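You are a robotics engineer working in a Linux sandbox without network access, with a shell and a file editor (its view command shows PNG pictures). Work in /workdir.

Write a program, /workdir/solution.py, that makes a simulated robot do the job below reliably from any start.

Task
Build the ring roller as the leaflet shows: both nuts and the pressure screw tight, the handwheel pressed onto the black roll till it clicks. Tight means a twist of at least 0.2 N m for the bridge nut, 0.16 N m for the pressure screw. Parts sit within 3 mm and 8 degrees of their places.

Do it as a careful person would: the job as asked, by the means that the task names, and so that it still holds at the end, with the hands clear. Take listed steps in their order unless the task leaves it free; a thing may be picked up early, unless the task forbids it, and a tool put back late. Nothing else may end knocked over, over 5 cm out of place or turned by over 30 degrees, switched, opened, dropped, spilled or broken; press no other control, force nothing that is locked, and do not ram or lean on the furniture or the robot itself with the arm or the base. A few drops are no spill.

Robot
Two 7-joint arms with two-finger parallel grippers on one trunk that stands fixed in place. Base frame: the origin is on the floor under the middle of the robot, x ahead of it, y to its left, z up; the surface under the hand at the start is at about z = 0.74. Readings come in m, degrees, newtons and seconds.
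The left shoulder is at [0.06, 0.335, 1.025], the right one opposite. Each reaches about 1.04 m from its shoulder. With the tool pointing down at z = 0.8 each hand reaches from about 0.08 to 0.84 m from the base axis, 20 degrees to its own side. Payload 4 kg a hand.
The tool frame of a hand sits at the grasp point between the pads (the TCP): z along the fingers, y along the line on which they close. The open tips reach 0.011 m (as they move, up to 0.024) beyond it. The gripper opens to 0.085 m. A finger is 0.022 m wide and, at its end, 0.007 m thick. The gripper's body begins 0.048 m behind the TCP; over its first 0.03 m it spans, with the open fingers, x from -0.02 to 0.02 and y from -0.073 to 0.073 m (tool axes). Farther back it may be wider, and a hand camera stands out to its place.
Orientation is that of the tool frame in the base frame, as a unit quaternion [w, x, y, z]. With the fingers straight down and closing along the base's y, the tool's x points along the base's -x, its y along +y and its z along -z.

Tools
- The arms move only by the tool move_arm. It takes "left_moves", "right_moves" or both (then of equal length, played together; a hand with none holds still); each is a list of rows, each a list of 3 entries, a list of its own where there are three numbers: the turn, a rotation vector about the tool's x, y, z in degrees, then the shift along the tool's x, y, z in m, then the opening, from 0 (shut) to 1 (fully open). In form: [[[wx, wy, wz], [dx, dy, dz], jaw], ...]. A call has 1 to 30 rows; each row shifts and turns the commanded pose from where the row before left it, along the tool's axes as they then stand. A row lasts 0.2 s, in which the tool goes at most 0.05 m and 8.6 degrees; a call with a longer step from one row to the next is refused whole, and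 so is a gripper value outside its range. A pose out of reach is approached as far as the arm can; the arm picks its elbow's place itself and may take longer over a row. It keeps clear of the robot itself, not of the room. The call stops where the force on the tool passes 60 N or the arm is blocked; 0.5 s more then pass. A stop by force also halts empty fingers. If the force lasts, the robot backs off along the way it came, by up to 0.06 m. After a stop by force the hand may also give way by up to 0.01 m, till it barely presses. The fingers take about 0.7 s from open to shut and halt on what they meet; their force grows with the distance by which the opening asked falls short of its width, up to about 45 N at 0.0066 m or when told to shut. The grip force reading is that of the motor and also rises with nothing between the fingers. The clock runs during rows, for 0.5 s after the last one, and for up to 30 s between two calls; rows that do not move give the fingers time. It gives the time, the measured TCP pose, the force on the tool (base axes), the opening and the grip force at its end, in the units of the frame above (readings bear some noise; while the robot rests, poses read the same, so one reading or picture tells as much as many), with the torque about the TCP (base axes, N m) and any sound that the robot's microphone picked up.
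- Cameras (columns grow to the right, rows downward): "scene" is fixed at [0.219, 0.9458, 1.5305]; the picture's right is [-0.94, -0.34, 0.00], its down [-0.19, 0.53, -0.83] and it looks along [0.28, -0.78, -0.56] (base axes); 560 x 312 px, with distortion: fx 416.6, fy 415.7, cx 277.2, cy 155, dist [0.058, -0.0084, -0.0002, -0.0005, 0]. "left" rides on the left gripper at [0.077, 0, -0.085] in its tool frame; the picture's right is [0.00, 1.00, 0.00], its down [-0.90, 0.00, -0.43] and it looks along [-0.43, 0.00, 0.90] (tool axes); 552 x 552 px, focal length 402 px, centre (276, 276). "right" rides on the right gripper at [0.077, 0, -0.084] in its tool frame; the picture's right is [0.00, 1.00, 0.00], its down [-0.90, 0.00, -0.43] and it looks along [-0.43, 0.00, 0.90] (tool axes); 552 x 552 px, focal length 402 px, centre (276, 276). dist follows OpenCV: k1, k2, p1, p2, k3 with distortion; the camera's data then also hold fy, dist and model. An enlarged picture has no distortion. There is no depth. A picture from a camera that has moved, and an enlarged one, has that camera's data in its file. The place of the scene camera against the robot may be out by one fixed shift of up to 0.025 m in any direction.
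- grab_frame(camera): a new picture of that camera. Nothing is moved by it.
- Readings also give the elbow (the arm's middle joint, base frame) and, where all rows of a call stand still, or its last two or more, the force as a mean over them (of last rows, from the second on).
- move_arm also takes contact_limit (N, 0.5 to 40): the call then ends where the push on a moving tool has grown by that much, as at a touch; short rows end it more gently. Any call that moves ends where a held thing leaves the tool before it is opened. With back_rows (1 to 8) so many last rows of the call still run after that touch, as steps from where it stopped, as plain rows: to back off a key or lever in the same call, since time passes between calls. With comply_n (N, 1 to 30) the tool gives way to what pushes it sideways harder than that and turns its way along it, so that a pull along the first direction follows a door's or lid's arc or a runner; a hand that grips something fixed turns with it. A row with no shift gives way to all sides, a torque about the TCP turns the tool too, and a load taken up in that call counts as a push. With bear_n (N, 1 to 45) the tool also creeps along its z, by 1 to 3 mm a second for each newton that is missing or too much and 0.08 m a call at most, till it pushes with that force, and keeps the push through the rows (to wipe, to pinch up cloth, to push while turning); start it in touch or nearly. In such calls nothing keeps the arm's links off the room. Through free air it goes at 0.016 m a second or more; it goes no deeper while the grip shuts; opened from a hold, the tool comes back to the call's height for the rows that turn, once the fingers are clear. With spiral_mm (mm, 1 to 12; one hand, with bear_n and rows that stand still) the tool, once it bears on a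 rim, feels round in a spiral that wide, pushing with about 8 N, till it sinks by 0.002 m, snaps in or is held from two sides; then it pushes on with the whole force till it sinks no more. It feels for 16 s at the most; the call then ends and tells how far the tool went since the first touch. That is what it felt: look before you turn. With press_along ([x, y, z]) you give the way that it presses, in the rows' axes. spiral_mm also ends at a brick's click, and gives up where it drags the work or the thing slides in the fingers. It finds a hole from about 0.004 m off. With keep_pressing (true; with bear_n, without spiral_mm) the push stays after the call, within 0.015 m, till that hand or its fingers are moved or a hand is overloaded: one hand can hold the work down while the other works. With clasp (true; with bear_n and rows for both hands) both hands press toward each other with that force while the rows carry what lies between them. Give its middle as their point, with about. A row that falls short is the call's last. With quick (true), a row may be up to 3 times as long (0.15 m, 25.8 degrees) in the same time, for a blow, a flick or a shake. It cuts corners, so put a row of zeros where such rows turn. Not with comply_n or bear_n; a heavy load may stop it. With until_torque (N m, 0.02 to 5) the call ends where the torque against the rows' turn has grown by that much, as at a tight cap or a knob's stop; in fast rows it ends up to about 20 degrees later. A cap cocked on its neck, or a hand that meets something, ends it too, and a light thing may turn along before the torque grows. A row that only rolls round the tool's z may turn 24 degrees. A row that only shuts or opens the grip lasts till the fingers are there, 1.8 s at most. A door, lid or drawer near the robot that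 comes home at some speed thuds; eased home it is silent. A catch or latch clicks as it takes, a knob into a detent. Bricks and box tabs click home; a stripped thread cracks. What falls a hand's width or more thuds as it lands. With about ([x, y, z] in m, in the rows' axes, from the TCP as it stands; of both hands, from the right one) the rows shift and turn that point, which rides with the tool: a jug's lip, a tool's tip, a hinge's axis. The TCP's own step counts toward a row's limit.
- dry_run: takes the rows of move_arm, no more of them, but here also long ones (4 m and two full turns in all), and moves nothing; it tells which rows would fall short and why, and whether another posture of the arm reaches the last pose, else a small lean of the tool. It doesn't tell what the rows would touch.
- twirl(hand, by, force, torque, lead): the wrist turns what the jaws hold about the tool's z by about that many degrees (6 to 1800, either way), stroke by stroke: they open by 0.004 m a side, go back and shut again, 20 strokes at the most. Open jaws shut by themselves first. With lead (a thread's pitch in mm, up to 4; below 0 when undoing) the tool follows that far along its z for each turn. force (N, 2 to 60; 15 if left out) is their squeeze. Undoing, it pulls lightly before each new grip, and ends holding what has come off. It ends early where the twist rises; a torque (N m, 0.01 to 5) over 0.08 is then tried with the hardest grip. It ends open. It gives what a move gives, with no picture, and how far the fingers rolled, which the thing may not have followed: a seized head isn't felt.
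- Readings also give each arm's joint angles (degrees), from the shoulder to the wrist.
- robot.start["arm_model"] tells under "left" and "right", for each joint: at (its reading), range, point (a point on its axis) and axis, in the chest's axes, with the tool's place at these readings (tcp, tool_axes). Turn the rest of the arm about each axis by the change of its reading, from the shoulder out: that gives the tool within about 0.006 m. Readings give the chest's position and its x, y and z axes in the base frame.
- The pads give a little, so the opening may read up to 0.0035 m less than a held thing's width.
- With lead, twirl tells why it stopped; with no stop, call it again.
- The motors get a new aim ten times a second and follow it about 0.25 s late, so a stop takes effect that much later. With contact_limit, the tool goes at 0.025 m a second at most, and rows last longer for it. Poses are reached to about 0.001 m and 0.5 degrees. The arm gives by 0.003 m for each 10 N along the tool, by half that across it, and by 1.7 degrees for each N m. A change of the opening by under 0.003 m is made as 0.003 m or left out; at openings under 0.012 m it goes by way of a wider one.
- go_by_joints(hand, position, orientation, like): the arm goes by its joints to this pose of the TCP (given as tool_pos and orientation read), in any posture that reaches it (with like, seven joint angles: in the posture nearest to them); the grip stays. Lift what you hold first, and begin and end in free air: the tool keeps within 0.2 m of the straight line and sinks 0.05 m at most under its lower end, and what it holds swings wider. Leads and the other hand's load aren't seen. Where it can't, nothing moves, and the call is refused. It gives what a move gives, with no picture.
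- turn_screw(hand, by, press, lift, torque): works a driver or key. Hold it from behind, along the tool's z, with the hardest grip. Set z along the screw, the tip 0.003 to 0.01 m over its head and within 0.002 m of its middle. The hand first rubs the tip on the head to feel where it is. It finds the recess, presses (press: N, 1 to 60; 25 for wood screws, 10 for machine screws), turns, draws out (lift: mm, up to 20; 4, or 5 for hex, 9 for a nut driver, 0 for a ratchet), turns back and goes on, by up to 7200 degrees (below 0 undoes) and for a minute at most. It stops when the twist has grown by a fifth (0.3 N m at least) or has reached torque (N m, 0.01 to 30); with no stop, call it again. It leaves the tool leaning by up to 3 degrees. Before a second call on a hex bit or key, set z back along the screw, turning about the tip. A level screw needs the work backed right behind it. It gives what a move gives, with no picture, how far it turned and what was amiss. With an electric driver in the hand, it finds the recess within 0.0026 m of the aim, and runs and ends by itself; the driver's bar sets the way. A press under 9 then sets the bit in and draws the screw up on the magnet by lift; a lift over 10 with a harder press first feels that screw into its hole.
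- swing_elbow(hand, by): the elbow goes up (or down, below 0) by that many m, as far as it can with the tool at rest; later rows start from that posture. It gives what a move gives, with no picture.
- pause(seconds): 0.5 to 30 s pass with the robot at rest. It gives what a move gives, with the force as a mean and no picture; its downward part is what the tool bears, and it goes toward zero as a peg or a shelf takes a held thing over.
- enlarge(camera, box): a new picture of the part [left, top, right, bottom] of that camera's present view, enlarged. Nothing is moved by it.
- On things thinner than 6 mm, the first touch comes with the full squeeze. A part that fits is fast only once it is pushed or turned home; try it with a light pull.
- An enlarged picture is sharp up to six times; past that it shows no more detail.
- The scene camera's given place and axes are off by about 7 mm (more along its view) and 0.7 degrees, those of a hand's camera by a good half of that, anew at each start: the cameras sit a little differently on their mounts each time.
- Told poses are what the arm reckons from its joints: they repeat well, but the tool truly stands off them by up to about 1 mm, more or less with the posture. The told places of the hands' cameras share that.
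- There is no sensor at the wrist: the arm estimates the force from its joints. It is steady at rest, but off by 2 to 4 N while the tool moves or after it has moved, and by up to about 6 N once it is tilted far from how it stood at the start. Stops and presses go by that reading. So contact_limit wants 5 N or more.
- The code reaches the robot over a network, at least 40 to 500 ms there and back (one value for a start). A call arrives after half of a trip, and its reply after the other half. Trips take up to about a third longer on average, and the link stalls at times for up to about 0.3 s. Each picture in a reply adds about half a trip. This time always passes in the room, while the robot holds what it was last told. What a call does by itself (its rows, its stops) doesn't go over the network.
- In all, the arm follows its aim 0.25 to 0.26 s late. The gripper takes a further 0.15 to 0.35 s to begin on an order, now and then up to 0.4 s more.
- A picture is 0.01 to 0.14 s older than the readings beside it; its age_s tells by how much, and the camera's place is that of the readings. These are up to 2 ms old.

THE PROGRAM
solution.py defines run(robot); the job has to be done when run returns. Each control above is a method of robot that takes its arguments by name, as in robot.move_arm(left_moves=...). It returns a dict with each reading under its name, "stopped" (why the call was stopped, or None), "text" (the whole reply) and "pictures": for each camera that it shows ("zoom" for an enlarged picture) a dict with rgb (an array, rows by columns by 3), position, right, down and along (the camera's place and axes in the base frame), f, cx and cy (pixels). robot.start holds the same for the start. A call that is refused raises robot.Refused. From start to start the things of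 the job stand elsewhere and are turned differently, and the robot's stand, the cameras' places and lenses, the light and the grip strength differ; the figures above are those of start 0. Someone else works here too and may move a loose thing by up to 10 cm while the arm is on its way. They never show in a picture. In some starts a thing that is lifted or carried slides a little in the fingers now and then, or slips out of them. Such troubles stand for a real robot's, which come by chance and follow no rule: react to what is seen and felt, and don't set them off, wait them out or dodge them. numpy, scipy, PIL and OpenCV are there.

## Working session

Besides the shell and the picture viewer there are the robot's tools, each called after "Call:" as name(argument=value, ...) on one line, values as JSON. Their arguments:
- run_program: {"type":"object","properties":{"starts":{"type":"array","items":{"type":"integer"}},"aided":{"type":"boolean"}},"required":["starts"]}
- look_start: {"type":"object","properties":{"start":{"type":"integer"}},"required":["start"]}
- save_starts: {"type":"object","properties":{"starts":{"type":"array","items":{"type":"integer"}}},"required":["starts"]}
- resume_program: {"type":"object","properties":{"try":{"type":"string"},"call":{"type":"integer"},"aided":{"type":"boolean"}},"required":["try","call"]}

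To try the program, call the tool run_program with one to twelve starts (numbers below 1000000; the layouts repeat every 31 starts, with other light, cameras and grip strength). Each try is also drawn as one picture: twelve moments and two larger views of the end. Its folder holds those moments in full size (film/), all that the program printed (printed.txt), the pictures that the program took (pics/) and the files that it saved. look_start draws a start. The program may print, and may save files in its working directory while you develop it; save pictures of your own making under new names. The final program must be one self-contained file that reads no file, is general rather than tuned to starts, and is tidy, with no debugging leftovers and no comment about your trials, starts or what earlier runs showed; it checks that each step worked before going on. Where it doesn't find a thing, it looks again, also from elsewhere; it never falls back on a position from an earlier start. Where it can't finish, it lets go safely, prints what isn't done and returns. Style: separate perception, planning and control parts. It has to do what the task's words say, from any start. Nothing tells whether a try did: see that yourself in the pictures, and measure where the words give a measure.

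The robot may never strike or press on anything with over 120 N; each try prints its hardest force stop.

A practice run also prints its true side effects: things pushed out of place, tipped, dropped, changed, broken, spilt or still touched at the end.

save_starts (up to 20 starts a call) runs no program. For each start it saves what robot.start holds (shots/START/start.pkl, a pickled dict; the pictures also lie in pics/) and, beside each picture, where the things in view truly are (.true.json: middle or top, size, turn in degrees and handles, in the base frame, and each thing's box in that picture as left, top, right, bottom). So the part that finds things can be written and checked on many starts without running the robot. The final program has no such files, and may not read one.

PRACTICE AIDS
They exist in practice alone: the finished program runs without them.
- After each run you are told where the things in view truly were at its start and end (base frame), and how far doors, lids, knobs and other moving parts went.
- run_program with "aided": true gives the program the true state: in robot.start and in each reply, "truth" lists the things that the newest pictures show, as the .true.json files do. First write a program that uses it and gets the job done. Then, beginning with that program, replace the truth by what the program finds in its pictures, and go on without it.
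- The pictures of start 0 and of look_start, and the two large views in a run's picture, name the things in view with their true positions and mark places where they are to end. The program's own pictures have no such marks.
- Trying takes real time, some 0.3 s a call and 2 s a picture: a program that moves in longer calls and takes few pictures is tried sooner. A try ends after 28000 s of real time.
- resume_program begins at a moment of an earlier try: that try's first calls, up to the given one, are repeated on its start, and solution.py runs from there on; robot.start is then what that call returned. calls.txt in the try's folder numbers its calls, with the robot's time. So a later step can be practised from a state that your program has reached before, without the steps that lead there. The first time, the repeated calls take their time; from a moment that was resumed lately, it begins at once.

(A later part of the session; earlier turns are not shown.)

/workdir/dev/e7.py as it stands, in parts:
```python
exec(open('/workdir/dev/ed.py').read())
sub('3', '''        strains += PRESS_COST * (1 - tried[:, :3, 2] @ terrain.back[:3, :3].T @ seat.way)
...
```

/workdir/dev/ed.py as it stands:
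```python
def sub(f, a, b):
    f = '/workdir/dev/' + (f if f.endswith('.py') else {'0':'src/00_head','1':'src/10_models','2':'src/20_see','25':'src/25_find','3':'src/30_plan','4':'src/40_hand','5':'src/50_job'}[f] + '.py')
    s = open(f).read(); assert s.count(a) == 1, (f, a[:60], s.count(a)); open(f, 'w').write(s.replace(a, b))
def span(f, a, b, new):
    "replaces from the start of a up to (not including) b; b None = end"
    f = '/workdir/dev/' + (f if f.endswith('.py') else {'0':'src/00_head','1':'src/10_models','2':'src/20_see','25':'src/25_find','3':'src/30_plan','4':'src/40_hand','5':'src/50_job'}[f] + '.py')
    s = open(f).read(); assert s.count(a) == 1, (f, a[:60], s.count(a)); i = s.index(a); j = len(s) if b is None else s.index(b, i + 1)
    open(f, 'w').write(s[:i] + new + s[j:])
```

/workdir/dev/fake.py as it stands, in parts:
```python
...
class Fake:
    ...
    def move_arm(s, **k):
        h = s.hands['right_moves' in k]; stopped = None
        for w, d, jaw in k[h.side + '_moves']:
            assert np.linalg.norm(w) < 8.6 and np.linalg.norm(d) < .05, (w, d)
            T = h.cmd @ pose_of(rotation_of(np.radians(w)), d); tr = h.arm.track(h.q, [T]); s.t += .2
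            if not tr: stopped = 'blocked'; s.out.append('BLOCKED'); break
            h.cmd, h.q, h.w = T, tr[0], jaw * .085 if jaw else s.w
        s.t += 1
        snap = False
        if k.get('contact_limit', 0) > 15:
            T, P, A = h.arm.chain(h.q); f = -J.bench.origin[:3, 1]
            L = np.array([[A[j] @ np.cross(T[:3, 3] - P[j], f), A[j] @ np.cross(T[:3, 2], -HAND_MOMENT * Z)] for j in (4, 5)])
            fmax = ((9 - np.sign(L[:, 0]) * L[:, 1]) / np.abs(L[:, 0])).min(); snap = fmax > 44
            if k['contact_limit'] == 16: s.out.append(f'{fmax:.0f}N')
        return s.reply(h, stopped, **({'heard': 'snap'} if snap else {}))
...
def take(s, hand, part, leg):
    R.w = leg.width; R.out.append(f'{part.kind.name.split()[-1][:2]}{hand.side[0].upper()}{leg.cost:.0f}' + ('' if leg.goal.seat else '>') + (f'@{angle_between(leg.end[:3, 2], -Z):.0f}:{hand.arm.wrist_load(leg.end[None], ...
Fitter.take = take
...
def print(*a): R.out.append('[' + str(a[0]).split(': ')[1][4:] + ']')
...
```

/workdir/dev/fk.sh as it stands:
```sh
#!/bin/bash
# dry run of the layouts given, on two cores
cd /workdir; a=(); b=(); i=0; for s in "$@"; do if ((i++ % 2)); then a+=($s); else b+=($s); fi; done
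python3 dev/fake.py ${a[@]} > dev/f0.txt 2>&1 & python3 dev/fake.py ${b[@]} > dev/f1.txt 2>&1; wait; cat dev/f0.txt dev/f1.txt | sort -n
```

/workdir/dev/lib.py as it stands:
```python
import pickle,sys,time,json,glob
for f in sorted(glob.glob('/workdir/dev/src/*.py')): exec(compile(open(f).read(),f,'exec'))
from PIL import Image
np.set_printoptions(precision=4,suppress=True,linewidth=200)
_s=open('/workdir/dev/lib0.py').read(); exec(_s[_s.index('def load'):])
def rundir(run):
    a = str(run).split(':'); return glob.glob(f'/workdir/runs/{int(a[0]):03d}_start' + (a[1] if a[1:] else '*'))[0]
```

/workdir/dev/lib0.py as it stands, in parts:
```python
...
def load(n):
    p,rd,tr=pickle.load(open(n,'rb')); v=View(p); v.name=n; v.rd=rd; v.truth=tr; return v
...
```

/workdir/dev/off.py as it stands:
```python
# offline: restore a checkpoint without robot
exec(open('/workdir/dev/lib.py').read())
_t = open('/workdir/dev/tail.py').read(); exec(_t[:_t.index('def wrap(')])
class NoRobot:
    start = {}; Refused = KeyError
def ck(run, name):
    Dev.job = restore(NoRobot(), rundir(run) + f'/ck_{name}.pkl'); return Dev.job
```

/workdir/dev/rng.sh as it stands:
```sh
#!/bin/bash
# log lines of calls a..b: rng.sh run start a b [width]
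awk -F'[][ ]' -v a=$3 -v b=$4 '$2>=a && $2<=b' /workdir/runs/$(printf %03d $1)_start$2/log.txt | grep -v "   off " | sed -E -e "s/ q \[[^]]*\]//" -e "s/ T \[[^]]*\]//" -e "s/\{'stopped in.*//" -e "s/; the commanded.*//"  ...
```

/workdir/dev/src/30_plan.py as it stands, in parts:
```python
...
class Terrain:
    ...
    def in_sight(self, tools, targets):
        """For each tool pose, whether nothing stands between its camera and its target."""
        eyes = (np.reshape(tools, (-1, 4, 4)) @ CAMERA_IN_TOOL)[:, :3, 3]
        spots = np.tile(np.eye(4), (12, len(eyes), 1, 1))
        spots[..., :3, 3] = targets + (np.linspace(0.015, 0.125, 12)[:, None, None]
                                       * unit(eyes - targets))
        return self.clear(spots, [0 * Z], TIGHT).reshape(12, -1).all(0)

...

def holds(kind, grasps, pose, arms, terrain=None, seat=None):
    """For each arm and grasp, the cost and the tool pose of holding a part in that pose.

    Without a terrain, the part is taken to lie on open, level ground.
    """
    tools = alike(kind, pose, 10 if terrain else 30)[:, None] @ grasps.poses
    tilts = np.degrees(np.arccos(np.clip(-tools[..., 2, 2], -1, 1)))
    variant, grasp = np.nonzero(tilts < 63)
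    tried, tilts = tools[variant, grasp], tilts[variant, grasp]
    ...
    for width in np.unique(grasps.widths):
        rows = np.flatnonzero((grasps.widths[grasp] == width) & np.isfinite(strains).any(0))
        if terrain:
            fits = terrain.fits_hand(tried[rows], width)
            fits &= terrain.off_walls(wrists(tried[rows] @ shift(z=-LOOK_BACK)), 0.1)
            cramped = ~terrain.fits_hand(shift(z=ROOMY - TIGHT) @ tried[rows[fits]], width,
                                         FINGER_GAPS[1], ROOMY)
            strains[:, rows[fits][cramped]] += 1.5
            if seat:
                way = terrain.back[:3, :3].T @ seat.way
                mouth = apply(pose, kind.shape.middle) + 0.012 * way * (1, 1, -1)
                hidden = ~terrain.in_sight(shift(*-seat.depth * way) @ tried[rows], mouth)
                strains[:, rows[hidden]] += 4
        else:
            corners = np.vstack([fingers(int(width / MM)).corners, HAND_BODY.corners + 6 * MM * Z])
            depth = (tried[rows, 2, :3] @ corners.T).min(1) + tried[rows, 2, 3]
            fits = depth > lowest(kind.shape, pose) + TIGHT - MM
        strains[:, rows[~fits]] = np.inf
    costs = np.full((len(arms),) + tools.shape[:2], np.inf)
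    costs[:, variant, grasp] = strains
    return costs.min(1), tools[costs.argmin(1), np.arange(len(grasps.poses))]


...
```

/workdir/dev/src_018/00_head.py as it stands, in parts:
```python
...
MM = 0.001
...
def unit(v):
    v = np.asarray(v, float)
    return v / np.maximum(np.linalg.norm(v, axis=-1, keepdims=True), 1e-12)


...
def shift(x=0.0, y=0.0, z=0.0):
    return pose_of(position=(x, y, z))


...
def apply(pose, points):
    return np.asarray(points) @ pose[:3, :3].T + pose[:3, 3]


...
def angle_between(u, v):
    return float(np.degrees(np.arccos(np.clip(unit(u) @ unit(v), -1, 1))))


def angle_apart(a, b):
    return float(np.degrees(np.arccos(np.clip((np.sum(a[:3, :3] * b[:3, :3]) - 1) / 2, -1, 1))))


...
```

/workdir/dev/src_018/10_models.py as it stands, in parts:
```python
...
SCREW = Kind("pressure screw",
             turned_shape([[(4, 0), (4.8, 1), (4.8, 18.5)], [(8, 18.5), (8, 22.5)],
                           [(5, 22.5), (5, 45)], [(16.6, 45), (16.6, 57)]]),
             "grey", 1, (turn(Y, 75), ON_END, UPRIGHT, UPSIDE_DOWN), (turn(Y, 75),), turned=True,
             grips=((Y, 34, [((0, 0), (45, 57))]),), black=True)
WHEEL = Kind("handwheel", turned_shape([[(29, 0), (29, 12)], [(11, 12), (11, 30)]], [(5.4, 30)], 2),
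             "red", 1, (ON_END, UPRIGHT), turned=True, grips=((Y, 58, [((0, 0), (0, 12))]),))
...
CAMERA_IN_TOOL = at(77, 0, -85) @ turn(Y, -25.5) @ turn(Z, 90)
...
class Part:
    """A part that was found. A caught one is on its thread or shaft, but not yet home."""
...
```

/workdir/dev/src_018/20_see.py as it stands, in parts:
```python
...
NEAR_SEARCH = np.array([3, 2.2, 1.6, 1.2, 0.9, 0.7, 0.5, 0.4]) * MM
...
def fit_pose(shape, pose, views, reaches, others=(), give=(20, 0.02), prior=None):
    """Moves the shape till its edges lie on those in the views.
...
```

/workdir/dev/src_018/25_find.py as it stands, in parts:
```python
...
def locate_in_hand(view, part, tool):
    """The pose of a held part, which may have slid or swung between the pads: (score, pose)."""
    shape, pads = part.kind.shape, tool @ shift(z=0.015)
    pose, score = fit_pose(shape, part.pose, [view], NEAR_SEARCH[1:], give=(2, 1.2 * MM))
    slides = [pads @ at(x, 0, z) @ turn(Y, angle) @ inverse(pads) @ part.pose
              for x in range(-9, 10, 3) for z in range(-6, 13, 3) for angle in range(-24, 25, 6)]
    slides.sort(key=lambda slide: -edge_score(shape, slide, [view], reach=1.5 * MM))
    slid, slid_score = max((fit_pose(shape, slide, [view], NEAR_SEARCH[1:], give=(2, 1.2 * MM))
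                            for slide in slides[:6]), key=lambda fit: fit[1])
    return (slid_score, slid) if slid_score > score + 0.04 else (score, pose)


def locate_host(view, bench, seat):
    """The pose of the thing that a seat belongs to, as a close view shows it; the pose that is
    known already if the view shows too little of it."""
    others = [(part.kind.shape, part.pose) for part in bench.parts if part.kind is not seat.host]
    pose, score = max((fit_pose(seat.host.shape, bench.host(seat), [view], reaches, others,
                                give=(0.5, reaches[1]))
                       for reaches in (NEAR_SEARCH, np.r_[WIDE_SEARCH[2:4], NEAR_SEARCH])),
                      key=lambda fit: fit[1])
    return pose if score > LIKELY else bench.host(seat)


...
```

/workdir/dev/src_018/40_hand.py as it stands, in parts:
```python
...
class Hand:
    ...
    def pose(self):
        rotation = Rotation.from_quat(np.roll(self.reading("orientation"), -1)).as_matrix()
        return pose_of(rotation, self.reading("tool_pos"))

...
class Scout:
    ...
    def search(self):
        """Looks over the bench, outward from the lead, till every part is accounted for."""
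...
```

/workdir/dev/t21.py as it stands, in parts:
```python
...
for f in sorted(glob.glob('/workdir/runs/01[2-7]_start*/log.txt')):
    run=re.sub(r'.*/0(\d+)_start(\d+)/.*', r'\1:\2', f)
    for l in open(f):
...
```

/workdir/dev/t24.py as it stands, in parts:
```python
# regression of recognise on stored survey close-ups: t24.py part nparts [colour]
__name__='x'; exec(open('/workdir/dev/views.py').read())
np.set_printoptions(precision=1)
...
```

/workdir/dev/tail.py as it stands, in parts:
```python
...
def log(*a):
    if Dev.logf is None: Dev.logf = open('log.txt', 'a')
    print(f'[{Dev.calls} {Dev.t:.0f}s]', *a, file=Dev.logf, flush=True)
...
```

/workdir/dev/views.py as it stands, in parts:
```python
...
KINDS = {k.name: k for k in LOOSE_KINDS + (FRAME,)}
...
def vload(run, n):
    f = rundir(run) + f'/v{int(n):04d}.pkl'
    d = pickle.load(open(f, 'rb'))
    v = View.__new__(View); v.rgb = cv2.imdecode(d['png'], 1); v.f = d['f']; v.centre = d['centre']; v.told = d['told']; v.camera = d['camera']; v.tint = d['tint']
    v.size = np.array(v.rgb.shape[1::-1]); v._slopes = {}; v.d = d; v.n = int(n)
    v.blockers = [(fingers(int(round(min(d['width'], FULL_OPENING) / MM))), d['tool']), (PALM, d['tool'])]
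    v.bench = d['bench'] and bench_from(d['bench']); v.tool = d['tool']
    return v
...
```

View /workdir/dev/m1.png

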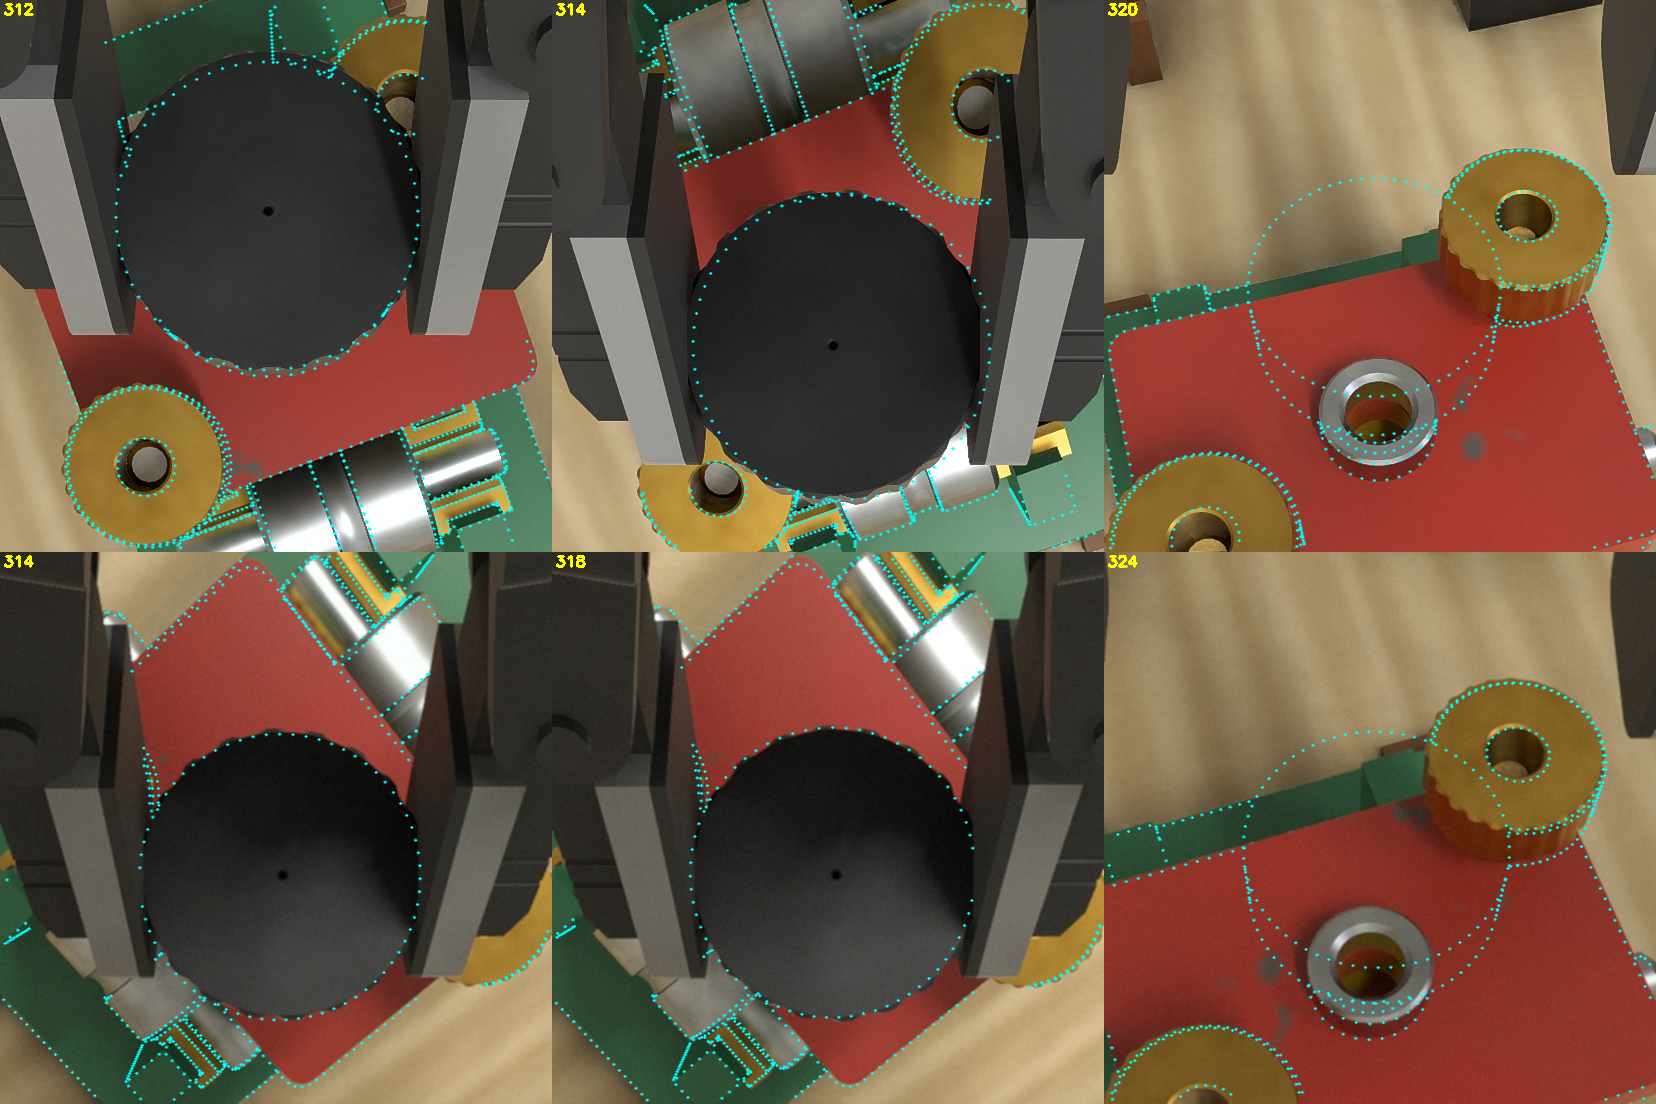

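```bash
cd /workdir && cat > dev/t27.py <<'EOF'
# in-hand fits against truth
__name__='x'; exec(open('/workdir/dev/views.py').read())
import re
np.set_printoptions(precision=1)
n=0; E={}
for f in sorted(glob.glob('/workdir/runs/01[6-9]_start*/log.txt')+glob.glob('/workdir/runs/02*_start*/log.txt')):
    run=re.sub(r'.*/0(\d+)_start(\d+)/.*', r'\1:\2', f)
    if len(sys.argv)>1 and run.split(':')[0] not in sys.argv[1:]: continue
    for l in open(f):
        m=re.search(r'locate_in_hand v(\d+) ([\d.]+) tool-d \[(.*?)\] \[(.*?)\]', l)
        if not m: continue
        d,r=(np.array(m[k].split(),float) for k in (3,4)); n+=1
        D=pickle.load(open(rundir(run)+f'/v{int(m[1]):04d}.pkl','rb')); k=KINDS[D['load'][0]]; prior=D['tool']@D['load'][1]; R=D['tool'][:3,:3]
        T=D['truth']
        if not T: continue
        T=[t for t in (T['things'] if isinstance(T,dict) else T) if 'centre' in t]; c=apply(prior,k.shape.middle); tr=min(T,key=lambda t:np.linalg.norm(c-t['centre']))
        td=R.T@(tr['centre']-c)*1000; E.setdefault(k.name,[]).append(td-d)
        if np.linalg.norm(r)>3.5 or np.linalg.norm(d)>3 or np.linalg.norm(td-d)>3.2 or float(m[2])<.5:
            v=vload(run,m[1]); s0=fit_pose(k.shape,prior,[v],NEAR_SEARCH[1:],give=(2,1.2*MM))[1]; s1,p=locate_in_hand(v,Part(k,prior),D['tool'])
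            print(run,m[1],k.name.split()[-1],f'{s0:.2f}>{m[2]}',d,r,'true',td,'ERR' if np.linalg.norm(td-d)>3.2 else '',f'sight {angle_between(v.eye-c,prior[:3,2]):.0f} | now {s1:.2f}',R.T@(apply(p,k.shape.middle)-c)*1000)
print(n)
for k,e in E.items(): print(k,len(e),np.median(e,0),np.percentile(np.abs(e),90,axis=0))
EOF
python3 dev/t27.py
```

```text
16:19 400 handwheel 0.47>0.47 [-0.3  0.5 -0.2] [-0.  -0.1 -0. ] true [ 0.9 -0.1 -0.8]  sight 46 | now 0.47 [-0.3  0.5 -0.2]
16:2 256 screw 0.69>0.76 [ 4.4 -0.1  3.6] [ 0.1 11.6  0.1] true [0.7 0.6 1.4] ERR sight 3 | now 0.76 [ 4.4 -0.1  3.6]
16:2 258 screw 0.74>0.74 [-0.2  0.1  0.4] [0.2 0.1 0.1] true [-3.7  1.9 -1. ] ERR sight 7 | now 0.74 [-0.2  0.1  0.4]
16:2 262 screw 0.78>0.83 [-2.7 -0.2 -1. ] [-0.2 -5.8 -0.1] true [-3.1  0.4 -2. ]  sight 7 | now 0.83 [-2.7 -0.2 -1. ]
16:2 274 screw 0.69>0.75 [-4.4 -0.1 -3.1] [ -0.1 -12.2  -0.1] true [-3.4  0.6 -4.4]  sight 3 | now 0.75 [-4.4 -0.  -3.1]
16:2 330 handwheel 0.33>0.44 [1.9 0.2 0.1] [ -0.  -23.6   0. ] true [ 1.7 -0.7 -0.8]  sight 67 | now 0.44 [1.9 0.2 0.1]
16:2 332 handwheel 0.31>0.46 [-1.3 -0.2  3.2] [ -0.  -23.9   0. ] true [ 1.3 -0.6 -0.2] ERR sight 67 | now 0.46 [-1.3 -0.2  3.2]
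16:2 334 handwheel 0.30>0.45 [-9.8  0.1 12.3] [ -0.1 -24.9   0.2] true [ 2.2 -1.3  0.2] ERR sight 67 | now 0.45 [-9.8  0.1 12.3]
16:2 336 handwheel 0.28>0.46 [-6.9  0.2  6.3] [ -0.1 -25.3   0.2] true [ 2.  -1.2 -0.1] ERR sight 67 | now 0.46 [-6.9  0.2  6.3]
16:2 338 handwheel 0.10>0.14 [ 3.1 -0.4 -1.6] [ 0.  11.4  0. ] true [ 1.4 -1.3 -0.7]  sight 67 | now 0.14 [ 3.1 -0.4 -1.5]
16:2 340 handwheel 0.03>0.12 [ 8.9 -0.1 14.7] [ -0.1 -17.8   0.2] true [ 1.  -0.7 -1.4] ERR sight 67 | now 0.12 [ 8.9 -0.  14.7]
17:14 329 roll 0.36>0.51 [-2.5  0.2  3.6] [ 0.1  0.6 -0.2] true [-9.5  0.4  0.2] ERR sight 79 | now 0.51 [-2.5  0.2  3.6]
17:14 331 roll 0.53>0.61 [ 1.5  0.  -0.4] [ 0.   3.  -0.1] true [-6.6 -0.7 -3.2] ERR sight 78 | now 0.61 [ 1.5  0.  -0.4]
17:14 371 roll 0.59>0.59 [-0.2  0.2  0.5] [-0.   0.1 -0. ] true [ 8.7 -0.9  2.1] ERR sight 132 | now 0.59 [-0.2  0.2  0.5]
17:16 157 roll 0.68>0.68 [-0.5  0.3 -0.5] [-0.   0.1  0.1] true [-10.4   0.5  -0.4] ERR sight 126 | now 0.68 [-0.5  0.3 -0.5]
17:17 227 nut 0.49>0.70 [ 0.3 -0.4 -3. ] [-0.8  0.4 -0.3] true [ 2.3 -1.6 -2.9]  sight 18 | now 0.70 [ 0.3 -0.4 -3. ]
17:18 80 block 0.57>0.74 [-1.1  0.4  1.9] [ 0.4  9.9 -0.4] true [-0.2  1.4  2.1]  sight 16 | now 0.74 [-1.1  0.4  1.9]
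17:18 82 block 0.43>0.43 [-0.1 -0.  -0.5] [-0.5 -0.1  1. ] true [ 3.6  0.3 -2.6] ERR sight 26 | now 0.43 [-0.1 -0.  -0.5]
17:24 284 roll 0.67>0.67 [-0.2  0.  -1. ] [ 0.  -0.   0.3] true [-9.6  0.1 -0.3] ERR sight 55 | now 0.67 [-0.2  0.  -1. ]
17:28 109 roll 0.26>0.67 [ 3.  -0.3 -0. ] [ 0.  -0.2  0. ] true [ 3.  -0.8  1.4]  sight 126 | now 0.67 [ 3.  -0.3 -0. ]
17:28 190 plate 0.28>0.88 [ 0.5 -0.3  3.7] [ 0.1 -0.7  0.1] true [ 0.6 -0.8  5. ]  sight 37 | now 0.88 [ 0.5 -0.3  3.7]
17:3 168 block 0.70>0.80 [-0.   0.7 -0.5] [-0.1  4.4 -0.2] true [-2.  -0.5  0.6]  sight 27 | now 0.80 [-0.   0.7 -0.5]
17:6 85 block 0.60>0.67 [-3.4 -0.1  2.5] [-0.1 -5.9  0. ] true [0.4 0.2 0.7] ERR sight 18 | now 0.67 [-3.4 -0.1  2.5]
17:6 87 block 0.72>0.72 [-0.1  0.3 -0.5] [ 0.2  0.2 -0.1] true [ 3.   0.1 -2.7] ERR sight 13 | now 0.72 [-0.1  0.3 -0.5]
17:6 91 block 0.71>0.71 [ 0.9 -0.4  0.2] [-0.2 -0.4  0.1] true [ 3.8 -0.5 -1.4] ERR sight 13 | now 0.71 [ 0.9 -0.4  0.2]
17:6 157 roll 0.68>0.68 [-0.3  0.   0.3] [0.  0.  0.1] true [-9.2  0.2  0.8] ERR sight 129 | now 0.68 [-0.3  0.   0.3]
18:37 68 block 0.66>0.70 [-3.3  0.1  3. ] [-0.1 -5.9  0.2] true [0.2 1.  0.9] ERR sight 20 | now 0.70 [-3.3  0.1  2.9]
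18:37 70 block 0.71>0.71 [ 0.3 -0.3 -0.3] [-0.3 -0.1  0.1] true [ 2.7  0.8 -2.1] ERR sight 14 | now 0.71 [ 0.3 -0.3 -0.3]
18:37 74 block 0.75>0.75 [-0.   0.3 -0. ] [ 0.1 -0.  -0.1] true [ 3.1  1.2 -1.9] ERR sight 14 | now 0.75 [-0.   0.3 -0. ]
18:37 240 nut 0.75>0.85 [-2.7  0.1  2.9] [-0.3  0.4 -0.4] true [ 0.3 -1.1  0.5] ERR sight 170 | now 0.85 [-2.7  0.1  2.9]
18:37 251 nut 0.62>0.67 [ 2.1 -0.1  1.1] [-0. 18. -0.] true [ 0.9 -0.3  0. ]  sight 13 | now 0.67 [ 2.1 -0.1  1.1]
18:37 312 screw 0.52>0.76 [-5.2 -0.2 -7.5] [ -0.1 -18.5  -0.1] true [ 1.4  0.2 -1.5] ERR sight 9 | now 0.76 [-5.2 -0.2 -7.5]
18:37 314 screw 0.77>0.77 [-0.1  0.5 -0.2] [ 0.5 -0.3  0.5] true [6.6 2.  5.5] ERR sight 6 | now 0.77 [-0.1  0.5 -0.2]
18:37 347 screw 0.57>0.82 [-1.7 -0.  -3.5] [-0.1 -6.5 -0. ] true [ 0.7  0.8 -1.8]  sight 9 | now 0.82 [-1.7 -0.  -3.5]
18:37 349 screw 0.84>0.84 [-0.2 -0.   0.2] [-0.1  0.1 -0. ] true [2.3 0.8 2.2] ERR sight 4 | now 0.84 [-0.2 -0.   0.2]
18:37 353 screw 0.84>0.84 [0.1 0.  0.1] [-0.  -0.2  0. ] true [2.8 1.9 2. ] ERR sight 4 | now 0.84 [0.1 0.  0.1]
18:40 81 block 0.62>0.69 [ 1.4 -0.2  3. ] [ 0.1 20.5 -0.2] true [ 0.1 -0.7 -0.3] ERR sight 66 | now 0.69 [ 1.4 -0.2  3. ]
18:40 93 block 0.66>0.73 [ 2.5 -0.5 -2.7] [0.1 0.3 0.1] true [ 1.1 -0.9 -0.3]  sight 56 | now 0.73 [ 2.5 -0.5 -2.7]
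18:40 286 screw 0.56>0.66 [-5.2 -0.1 -7.5] [ -0.  -17.5  -0. ] true [-0.2 -1.4 -0.5] ERR sight 6 | now 0.66 [-5.2 -0.1 -7.5]
18:40 288 screw 0.62>0.78 [0.9 0.7 4.5] [0.6 6.3 0.6] true [ 5.4 -0.1  8.1] ERR sight 8 | now 0.78 [0.9 0.7 4.5]
18:40 290 screw 0.71>0.71 [ 0.  -0.5 -0. ] [-0.5 -0.1 -0.4] true [ 5.  -1.5  2.9] ERR sight 3 | now 0.71 [ 0.  -0.5 -0. ]
18:40 294 screw 0.71>0.71 [-0.3  0.  -0.2] [0.  0.5 0. ] true [ 4.5 -0.6  2.7] ERR sight 3 | now 0.71 [-0.3  0.  -0.2]
18:40 299 screw 0.44>0.62 [ 2.9 -0.  -2.6] [-0.  -0.2 -0. ] true [ 4.2 -0.8  1.1] ERR sight 3 | now 0.62 [ 2.9 -0.  -2.6]
18:40 302 screw 0.53>0.73 [ 2.9 -0.2  4.8] [-0.2 12.1 -0.1] true [ 0.4 -0.1  4.5]  sight 3 | now 0.73 [ 2.9 -0.3  4.8]
18:40 312 screw 0.44>0.65 [-3.4  0.1 -5.4] [  0.1 -12.5   0. ] true [ 1.2  0.8 -1.1] ERR sight 6 | now 0.65 [-3.4  0.1 -5.4]
18:40 314 screw 0.69>0.69 [-0.1 -0.1 -0. ] [-0.2  0.1 -0.1] true [4.6 0.3 4.6] ERR sight 4 | now 0.69 [-0.1 -0.1 -0. ]
18:40 318 screw 0.73>0.73 [ 0.1 -0.2  0.2] [-0.2 -0.2 -0.2] true [ 4.8 -0.   4.2] ERR sight 4 | now 0.73 [ 0.1 -0.2  0.2]
18:42 167 block 0.70>0.77 [ 1.6  0.1 -2.6] [-0.6 -0.3  0.1] true [ 1.4  0.1 -0.9]  sight 146 | now 0.77 [ 1.6  0.1 -2.6]
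18:42 313 screw 0.47>0.72 [-5.3  0.  -7.6] [  0.1 -18.1   0.1] true [ 2.  -0.8 -1.8] ERR sight 7 | now 0.72 [-5.3  0.  -7.6]
18:42 315 screw 0.72>0.76 [ 3.6 -0.   3.5] [-0.  11.4 -0. ] true [ 7.8 -0.1  5.8] ERR sight 8 | now 0.76 [ 3.6 -0.   3.5]
18:42 317 screw 0.76>0.76 [ 0.1 -0.2  0. ] [-0.2 -0.1 -0.1] true [ 4.1 -1.1  1.9] ERR sight 2 | now 0.76 [ 0.1 -0.2  0. ]
18:42 321 screw 0.79>0.79 [0.1 0.1 0.1] [ 0.1 -0.1  0.1] true [ 4.5 -1.   2.2] ERR sight 1 | now 0.79 [0.1 0.1 0.1]
18:45 282 screw 0.47>0.71 [ 2.6 -0.2 -3. ] [-0.2  0.4 -0.2] true [ 1.6  0.9 -1.9]  sight 2 | now 0.71 [ 2.6 -0.2 -3. ]
18:45 284 screw 0.63>0.70 [ 3.8 -0.2  2.2] [-0.2 11.7 -0.1] true [-2.8  1.2  1.3] ERR sight 2 | now 0.70 [ 3.8 -0.2  2.2]
18:45 286 screw 0.57>0.67 [-6.3  0.6  0.4] [  0.6 -11.8   0.4] true [-6.7  1.5 -0.3]  sight 8 | now 0.67 [-6.3  0.6  0.4]
18:47 243 screw 0.20>0.73 [-0.9  0.  -3.1] [ 0.   0.4 -0.2] true [-0.1  0.  -2.2]  sight 45 | now 0.73 [-0.9  0.  -3.1]
18:55 173 block 0.77>0.86 [ 1.3  0.3 -0.8] [ 0.1  6.  -0.3] true [ 1.8  0.1 -1.9]  sight 95 | now 0.86 [ 1.3  0.3 -0.8]
18:59 334 screw 0.72>0.77 [-1.9 -0.1 -1.4] [-0.1 -5.9 -0. ] true [2.9 0.4 0.6] ERR sight 7 | now 0.77 [-2.  -0.1 -1.4]
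18:59 336 screw 0.76>0.76 [ 0.1 -0.2 -0.2] [-0.2  0.  -0.1] true [5.  0.  1.9] ERR sight 3 | now 0.76 [ 0.1 -0.2 -0.2]
480
bearing block 212 [-0.1  0.1  0.9] [1.3 0.9 1.9]
idler roll 52 [-0.6 -0.1  1.1] [1.7 0.6 2. ]
drive roll 24 [-0.2 -0.1  1.3] [0.6 0.9 1.7]
yoke 28 [-0.2  0.   0.7] [1.2 0.7 1.4]
bridge plate 24 [-0.3 -0.1  0.7] [1.1 0.9 1.2]
bridge nut 49 [0.  0.1 0.4] [1.6 1.2 1.2]
pressure screw 61 [0.9 0.3 0.4] [4.9 1.4 4. ]
handwheel 30 [ 0.9 -0.1 -0.6] [3.1 0.9 3.6]
```

```bash
cd /workdir && cat > /tmp/e.py <<'EOF'
exec(open('/workdir/dev/ed.py').read())
span('3', '''            if seat:
                way = terrain''', '''        else:
            corners = np.vstack([fingers''', '''            if seat:
                strains[:, rows] += blindness(tried[rows], pose, seat, terrain)
''')
sub('3', '''def holds(kind,''', '''def blindness(tools, pose, seat, terrain):
    """For each tool pose at a seat, a cost for what its camera can't see: the seat's mouth,
    or how a part leans that shows it only its head."""
    shape, way = seat.kind.shape, terrain.back[:3, :3].T @ seat.way
    middle = apply(pose, shape.middle)
    hidden = ~terrain.in_sight(shift(*-seat.depth * way) @ tools, middle + 0.012 * way * (1, 1, -1))
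    aslant = np.degrees(np.arccos(unit((tools @ CAMERA_IN_TOOL)[:, :3, 3] - middle)[:, 2]))
    head_on = np.clip((24 - aslant) / 6, 0, 1) * bool(seat.twist)
    return 4 * hidden + head_on * (shape.middle[2] / (6 * MM)) ** 2


def holds(kind,''')
span('25', '    slid, slid_score = max(', 'def locate_host', '''    fits = [fit_pose(shape, slide, [view], NEAR_SEARCH[1:], give=(2, 1.2 * MM)) for slide in slides[:6]]

    def doubt(slid):
        travel = np.linalg.norm(apply(slid, shape.middle) - apply(pose, shape.middle))
        return min(0.04 + 0.018 * travel / MM + 0.007 * angle_apart(slid, pose), 0.25)

    slid, slid_score = max(fits, key=lambda fit: fit[1] - doubt(fit[0]))
    return (slid_score, slid) if slid_score - doubt(slid) > score else (score, pose)


''')
sub('fake.py', "if part.kind is WHEEL else '')", "if part.kind is WHEEL else f'@{angle_between(leg.tool[:3, 2], -Z):.0f}/{angle_between(leg.end[:3, 2], -Z):.0f}s{angle_between((leg.tool @ CAMERA_IN_TOOL)[:3, 3] - apply(part.pose, (0, 0, .051)), part.pose[:3, 2]):.0f}' if part.kind is SCREW else '')")
sub('fake.py', "snap = fmax > 44", "snap = fmax > 30")
EOF
python3 /tmp/e.py; SKIP=13 dev/fk.sh $(seq 0 30) | cut -c1-200 | sed -e 's/ ha[RL].*//' -e 's/[0-9]*s cpu [0-9]* //'; python3 dev/t27.py | grep -v -E "screw|16:2" | cut -c1-170
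```

```text
0 OK scR21>@10/25s62 scL7@26/50s88
1 OK scR9@26/50s88
2 OK scR13@31/60s97
3 OK scR7@21/50s87
4 OK scR19>@11/5s42 scL7@26/50s88
5 OK scR20>@5/5s32 scR8@26/50s88
6 OK scR25>@30/5s44 scL7@25/50s88
7 OK scR14@30/60s98
8 OK scR18@32/60s96
9 OK scR20>@6/5s42 scL8@26/50s88
10 OK scR19>@5/5s32 scL7@35/40s78
11 OK scL28>@22/25s61 scL8@25/50s88
12 OK scR13@24/60s97
13 OK scR13@18/60s97
14 OK scL33>@35/35s72 scL11@18/60s98
15 OK scR7@25/50s88
16 OK scR4@33/30s68
17 OK scR19>@7/5s42 scL7@26/50s88
18 OK scL12@30/50s87
19 OK scL8@26/50s87
20 OK scR8@18/60s98
21 OK scR15@24/60s99
22 OK scL8@26/50s88
23 OK scR21>@10/5s42 scR9@26/50s88
24 OK scR20>@12/5s43 scL7@25/50s88
25 OK scR21>@25/15s127 scR7@26/50s88
26 OK scL9@35/40s78 [left arm has no clear way] scR12@24/60s97
27 OK scR9@32/40s77
28 OK scR7@23/40s78
29 OK scR10@15/60s98
30 OK scR22>@11/5s44 scL7@26/50s88
16:19 400 handwheel 0.47>0.47 [-0.3  0.5 -0.2] [-0.  -0.1 -0. ] true [ 0.9 -0.1 -0.8]  sight 46 | now 0.47 [-0.3  0.5 -0.2]
17:14 329 roll 0.36>0.51 [-2.5  0.2  3.6] [ 0.1  0.6 -0.2] true [-9.5  0.4  0.2] ERR sight 79 | now 0.51 [-2.5  0.2  3.6]
17:14 331 roll 0.53>0.61 [ 1.5  0.  -0.4] [ 0.   3.  -0.1] true [-6.6 -0.7 -3.2] ERR sight 78 | now 0.61 [ 1.5  0.  -0.4]
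17:14 371 roll 0.59>0.59 [-0.2  0.2  0.5] [-0.   0.1 -0. ] true [ 8.7 -0.9  2.1] ERR sight 132 | now 0.59 [-0.2  0.2  0.5]
17:16 157 roll 0.68>0.68 [-0.5  0.3 -0.5] [-0.   0.1  0.1] true [-10.4   0.5  -0.4] ERR sight 126 | now 0.68 [-0.5  0.3 -0.5]
17:17 227 nut 0.49>0.70 [ 0.3 -0.4 -3. ] [-0.8  0.4 -0.3] true [ 2.3 -1.6 -2.9]  sight 18 | now 0.70 [ 0.3 -0.4 -3. ]
17:18 80 block 0.57>0.74 [-1.1  0.4  1.9] [ 0.4  9.9 -0.4] true [-0.2  1.4  2.1]  sight 16 | now 0.74 [-1.1  0.4  1.9]
17:18 82 block 0.43>0.43 [-0.1 -0.  -0.5] [-0.5 -0.1  1. ] true [ 3.6  0.3 -2.6] ERR sight 26 | now 0.43 [-0.1 -0.  -0.5]
17:24 284 roll 0.67>0.67 [-0.2  0.  -1. ] [ 0.  -0.   0.3] true [-9.6  0.1 -0.3] ERR sight 55 | now 0.67 [-0.2  0.  -1. ]
17:28 109 roll 0.26>0.67 [ 3.  -0.3 -0. ] [ 0.  -0.2  0. ] true [ 3.  -0.8  1.4]  sight 126 | now 0.67 [ 3.  -0.3 -0. ]
17:28 190 plate 0.28>0.88 [ 0.5 -0.3  3.7] [ 0.1 -0.7  0.1] true [ 0.6 -0.8  5. ]  sight 37 | now 0.88 [ 0.5 -0.3  3.7]
17:3 168 block 0.70>0.80 [-0.   0.7 -0.5] [-0.1  4.4 -0.2] true [-2.  -0.5  0.6]  sight 27 | now 0.80 [-0.   0.7 -0.5]
17:6 85 block 0.60>0.67 [-3.4 -0.1  2.5] [-0.1 -5.9  0. ] true [0.4 0.2 0.7] ERR sight 18 | now 0.60 [ 0.2  0.1 -0.7]
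17:6 87 block 0.72>0.72 [-0.1  0.3 -0.5] [ 0.2  0.2 -0.1] true [ 3.   0.1 -2.7] ERR sight 13 | now 0.72 [-0.1  0.3 -0.5]
17:6 91 block 0.71>0.71 [ 0.9 -0.4  0.2] [-0.2 -0.4  0.1] true [ 3.8 -0.5 -1.4] ERR sight 13 | now 0.71 [ 0.9 -0.4  0.2]
17:6 157 roll 0.68>0.68 [-0.3  0.   0.3] [0.  0.  0.1] true [-9.2  0.2  0.8] ERR sight 129 | now 0.68 [-0.3  0.   0.3]
18:37 68 block 0.66>0.70 [-3.3  0.1  3. ] [-0.1 -5.9  0.2] true [0.2 1.  0.9] ERR sight 20 | now 0.66 [ 0.1 -0.2  0.2]
18:37 70 block 0.71>0.71 [ 0.3 -0.3 -0.3] [-0.3 -0.1  0.1] true [ 2.7  0.8 -2.1] ERR sight 14 | now 0.71 [ 0.3 -0.3 -0.3]
18:37 74 block 0.75>0.75 [-0.   0.3 -0. ] [ 0.1 -0.  -0.1] true [ 3.1  1.2 -1.9] ERR sight 14 | now 0.75 [-0.   0.3 -0. ]
18:37 240 nut 0.75>0.85 [-2.7  0.1  2.9] [-0.3  0.4 -0.4] true [ 0.3 -1.1  0.5] ERR sight 170 | now 0.75 [-0.5 -0.2  0.2]
18:37 251 nut 0.62>0.67 [ 2.1 -0.1  1.1] [-0. 18. -0.] true [ 0.9 -0.3  0. ]  sight 13 | now 0.62 [-0.2 -0.  -0.4]
18:40 81 block 0.62>0.69 [ 1.4 -0.2  3. ] [ 0.1 20.5 -0.2] true [ 0.1 -0.7 -0.3] ERR sight 66 | now 0.62 [-0.3 -0.3 -0.5]
18:40 93 block 0.66>0.73 [ 2.5 -0.5 -2.7] [0.1 0.3 0.1] true [ 1.1 -0.9 -0.3]  sight 56 | now 0.66 [ 0.3 -0.7  0. ]
18:42 167 block 0.70>0.77 [ 1.6  0.1 -2.6] [-0.6 -0.3  0.1] true [ 1.4  0.1 -0.9]  sight 146 | now 0.70 [ 0.4  0.2 -0.5]
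18:55 173 block 0.77>0.86 [ 1.3  0.3 -0.8] [ 0.1  6.  -0.3] true [ 1.8  0.1 -1.9]  sight 95 | now 0.77 [-0.4  0.  -1. ]
480
bearing block 212 [-0.1  0.1  0.9] [1.3 0.9 1.9]
idler roll 52 [-0.6 -0.1  1.1] [1.7 0.6 2. ]
drive roll 24 [-0.2 -0.1  1.3] [0.6 0.9 1.7]
yoke 28 [-0.2  0.   0.7] [1.2 0.7 1.4]
bridge plate 24 [-0.3 -0.1  0.7] [1.1 0.9 1.2]
bridge nut 49 [0.  0.1 0.4] [1.6 1.2 1.2]
handwheel 30 [ 0.9 -0.1 -0.6] [3.1 0.9 3.6]
```

```bash
cd /workdir && for p in "34 149 153" "45 141 145" "48 227 232" "59 213 219" "59 257 263" "59 136 142" "47 230 237"; do echo "-- $p"; dev/rng.sh 18 $p 175 | grep -v -E "CHECKPOINT|fill " | sed -e 's/ F \[[^]]*\]//' ; done; python3 - <<'EOF'
import re,glob
for f in sorted(glob.glob('/workdir/runs/018_start*/log.txt')):
    n=0;o=[]
    for l in open(f):
        if ' LEG ' in l: leg=l; n=0
        if "'contact_limit': 7" in l: n+=1
        if 'spiral' in l: n+=.5
        if 'insert short' in l and n>1: o.append(f"{l.split()[0][1:]} {leg[leg.index(' to ')+4:].strip()} x{n}")
    print(f[14:-8],o)
EOF
```

```text
-- 34 149 153
[149 337s] move_arm r 9 {'contact_limit': 9} p [0.3833, -0.0207, 0.776] w 0.046 
[150 339s] move_arm r 1 p [0.3837, -0.0207, 0.7765] w 0.03 
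[151 340s] move_arm r 2 p [0.3837, -0.021, 0.8015] w 0.0 stopped in row 2 (right hand): the held thing left the tool
[151 340s] PRINT front middle block: the bearing block slipped out of the fingers
[152 341s] move_arm r 11 p [0.3839, -0.0211, 0.8102] w 0.0 stopped in row 1 (right hand): the held thing left the tool
[153 344s] move_arm r 11 p [0.3499, -0.091, 1.0161] w 0.0851 
-- 45 141 145
[141 342s] move_arm l 1 p [0.3974, 0.5268, 0.7779] w 0.0188 
[142 343s] move_arm l 2 p [0.3973, 0.5267, 0.8033] w 0.0188 
[143 345s] move_arm l 12 p [0.4319, 0.5193, 0.8374] w 0.0 stopped in row 4 (left hand): the held thing left the tool
[143 345s] PRINT back middle block: the bearing block slipped out of the fingers
[144 347s] move_arm l 6 p [0.4177, 0.5341, 1.0303] w 0.0851 
-- 48 227 232
[227 702s] move_arm l 1 p [0.8347, 0.3328, 0.7705] w 0.0272 
[228 703s] move_arm l 2 p [0.8343, 0.3326, 0.7962] w 0.0272 
[229 706s] move_arm l 15 p [0.7614, 0.1214, 0.8979] w 0.0 stopped in row 9 (left hand): the held thing left the tool
[229 706s] PRINT front nut: the bridge nut slipped out of the fingers
[230 708s] move_arm l 5 p [0.7044, 0.1912, 1.0147] w 0.0853 
[232 708s] recognise v232 0.60 bridge nut [-160.16 167.12 3.19] z[ 0.27 -0.96 0. ] x[-0. -0. -1.] | truth bridge nut d[-0.4 0.47 0.33] tilt 90/90 (0.7s)
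[232 708s] LEG bridge nut left cost 11.5 w 27 from [-160.16 167.12 3.19] z[ 0.27 -0.96 0. ] x[-0. -0. -1.] to front nut tilts 30 60
-- 59 213 219
[213 454s] move_arm r 1 p [0.2587, -0.5571, 0.7899] w 0.0241 
[214 455s] move_arm r 2 p [0.2588, -0.5567, 0.8155] w 0.0241 
[215 456s] move_arm r 10 p [0.2884, -0.5716, 0.8613] w 0.0 stopped in row 4 (right hand): the held thing left the tool
[215 456s] PRINT yoke: the yoke slipped out of the fingers
[216 459s] move_arm r 6 p [0.2879, -0.5614, 1.0299] w 0.0851 
[218 459s] recognise v218 0.58 yoke [ 96.27 -170.4 12.94] z[-0.82 -0.55 0.17] x[-0.16 -0.07 -0.99] | truth pressure yoke d[ 1.79 -1.49 3.45] tilt 80/80 (1.4s)
[218 459s] LEG yoke right cost 27.7 w 79 from [ 96.27 -170.4 12.94] z[-0.82 -0.55 0.17] x[-0.16 -0.07 -0.99] to [-290.1 -16.5 15. ] z[-0.71 -0.71 -0. ] x[-0. -0. -1.] tilts 30
[219 464s] move_arm r 12 p [0.2553, -0.5667, 0.8303] w 0.0851 
-- 59 257 263
[257 549s] move_arm r 1 p [0.6583, -0.255, 0.782] w 0.0273 
[258 551s] move_arm r 2 p [0.6573, -0.2548, 0.8054] w 0.0273 
[259 554s] move_arm r 15 p [0.5457, -0.5547, 0.9026] w 0.0 stopped in row 11 (right hand): the held thing left the tool
[259 554s] PRINT back nut: the bridge nut slipped out of the fingers
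[260 556s] move_arm r 5 p [0.5056, -0.4641, 1.0151] w 0.0851 
[262 556s] recognise v262 0.74 bridge nut [-101.83 -49.34 7.11] z[-0.9 -0.07 0.43] x[-0.43 0. -0.9 ] | truth bridge nut d[ 0.18 -0.01 0.02] tilt 64/65 (0.8s)
[262 556s] LEG bridge nut right cost 1.5 w 27 from [-369. 117.48 0. ] z[-0. 0. 1.] x[-0.76 0.65 -0. ] to back nut tilts 10 10
[263 561s] move_arm r 10 p [0.7898, -0.4591, 0.8506] w 0.0504 
-- 59 136 142
[136 291s] move_arm r 9 {'contact_limit': 9} p [0.4353, -0.4439, 0.7779] w 0.0353 
[137 293s] move_arm r 1 p [0.4353, -0.4439, 0.778] w 0.0 
[138 294s] move_arm r 1 p [0.4353, -0.4439, 0.778] w 0.0347 
[139 295s] move_arm r 2 p [0.441, -0.4314, 0.8478] w 0.0347 
[140 297s] move_arm r 5 p [0.4341, -0.4189, 0.9102] w 0.0851 
[142 297s] recognise v142 0.79 bearing block [ -12.91 -142.37 0. ] z[0. 0. 1.] x[-0.94 -0.34 0. ] | truth bearing block d[ 0.1 -0.7 0.16] tilt 0/0 (0.4s)
[142 297s] PRINT back middle block: the fingers did not shut on the bearing block as planned
[142 297s] LEG bearing block right cost 10.1 w 19 from [ -12.91 -142.37 0. ] z[0. 0. 1.] x[-0.94 -0.34 0. ] to back middle block tilts 10 10
-- 47 230 237
[230 822s] move_arm r 1 p [0.6367, -0.1087, 0.9324] w 0.0409 
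[231 822s] locate_host v231 0.79 frame d [-0.05 0.2 -0.38] [ 0.09 -0. -0.04] (0.2s)
[231 822s] locate_seated v231 bridge nut 0.70 short 1.3 (0.2s)
[231 822s] LEG pressure screw right cost 4.1 w 34 from [466.56 111.6 -6.28] z[-0.71 -0.52 0.47] x[-0.37 -0.29 -0.88] to pressure screw tilts 33 30
[232 826s] move_arm r 12 p [0.7551, -0.4712, 0.8394] w 0.05 
[233 826s] recognise v233 0.00 (0.1s)
[233 826s] locate v233 0.00 pressure screw moved [ 1. -1.25 7.38] 13.3d | truth pressure screw d[-56.88 -5.48 6.72] tilt 75/75 (0.3s)
[233 826s] PRINT pressure screw: the pressure screw is not seen where it was
[234 830s] move_arm r 6 p [0.7228, -0.509, 1.0046] w 0.0851 
[236 830s] recognise v236 0.70 pressure screw [466. 136.95 -5.65] z[-0.78 0.57 0.26] x[-0.19 0.18 -0.97] | truth pressure screw d[ 0.7 0.81 -0.03] tilt 75/75 (0.7s)
[236 830s] LEG pressure screw right cost 22.0 w 34 from [466. 136.95 -5.65] z[-0.78 0.57 0.26] x[-0.19 0.18 -0.97] to [-152.47 -38.02 4.32] z[-0.97 0. 0.26] x[-0.26 -0. -0.97]
[237 835s] move_arm r 12 p [0.8221, -0.5034, 0.8383] w 0.0504 
018_start34 []
018_start37 ['77 back right block tilts 20 20 x2.5', '163 front middle block tilts 20 20 x2', '260 front nut tilts 40 50 x2.5', '356 pressure screw tilts 45 30 x2.5']
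018_start39 []
018_start40 ['321 pressure screw tilts 45 30 x2.5', '348 pressure screw tilts 2 60 x2']
018_start42 ['324 pressure screw tilts 46 30 x2.5']
018_start45 ['159 back middle block tilts 10 10 x2']
018_start47 []
018_start48 ['245 front nut tilts 30 60 x2']
018_start51 []
018_start55 ['270 front nut tilts 30 30 x2.5']
018_start58 ['293 pressure screw tilts 32 40 x2.5']
018_start59 ['344 pressure screw tilts 37 30 x4.0']
```

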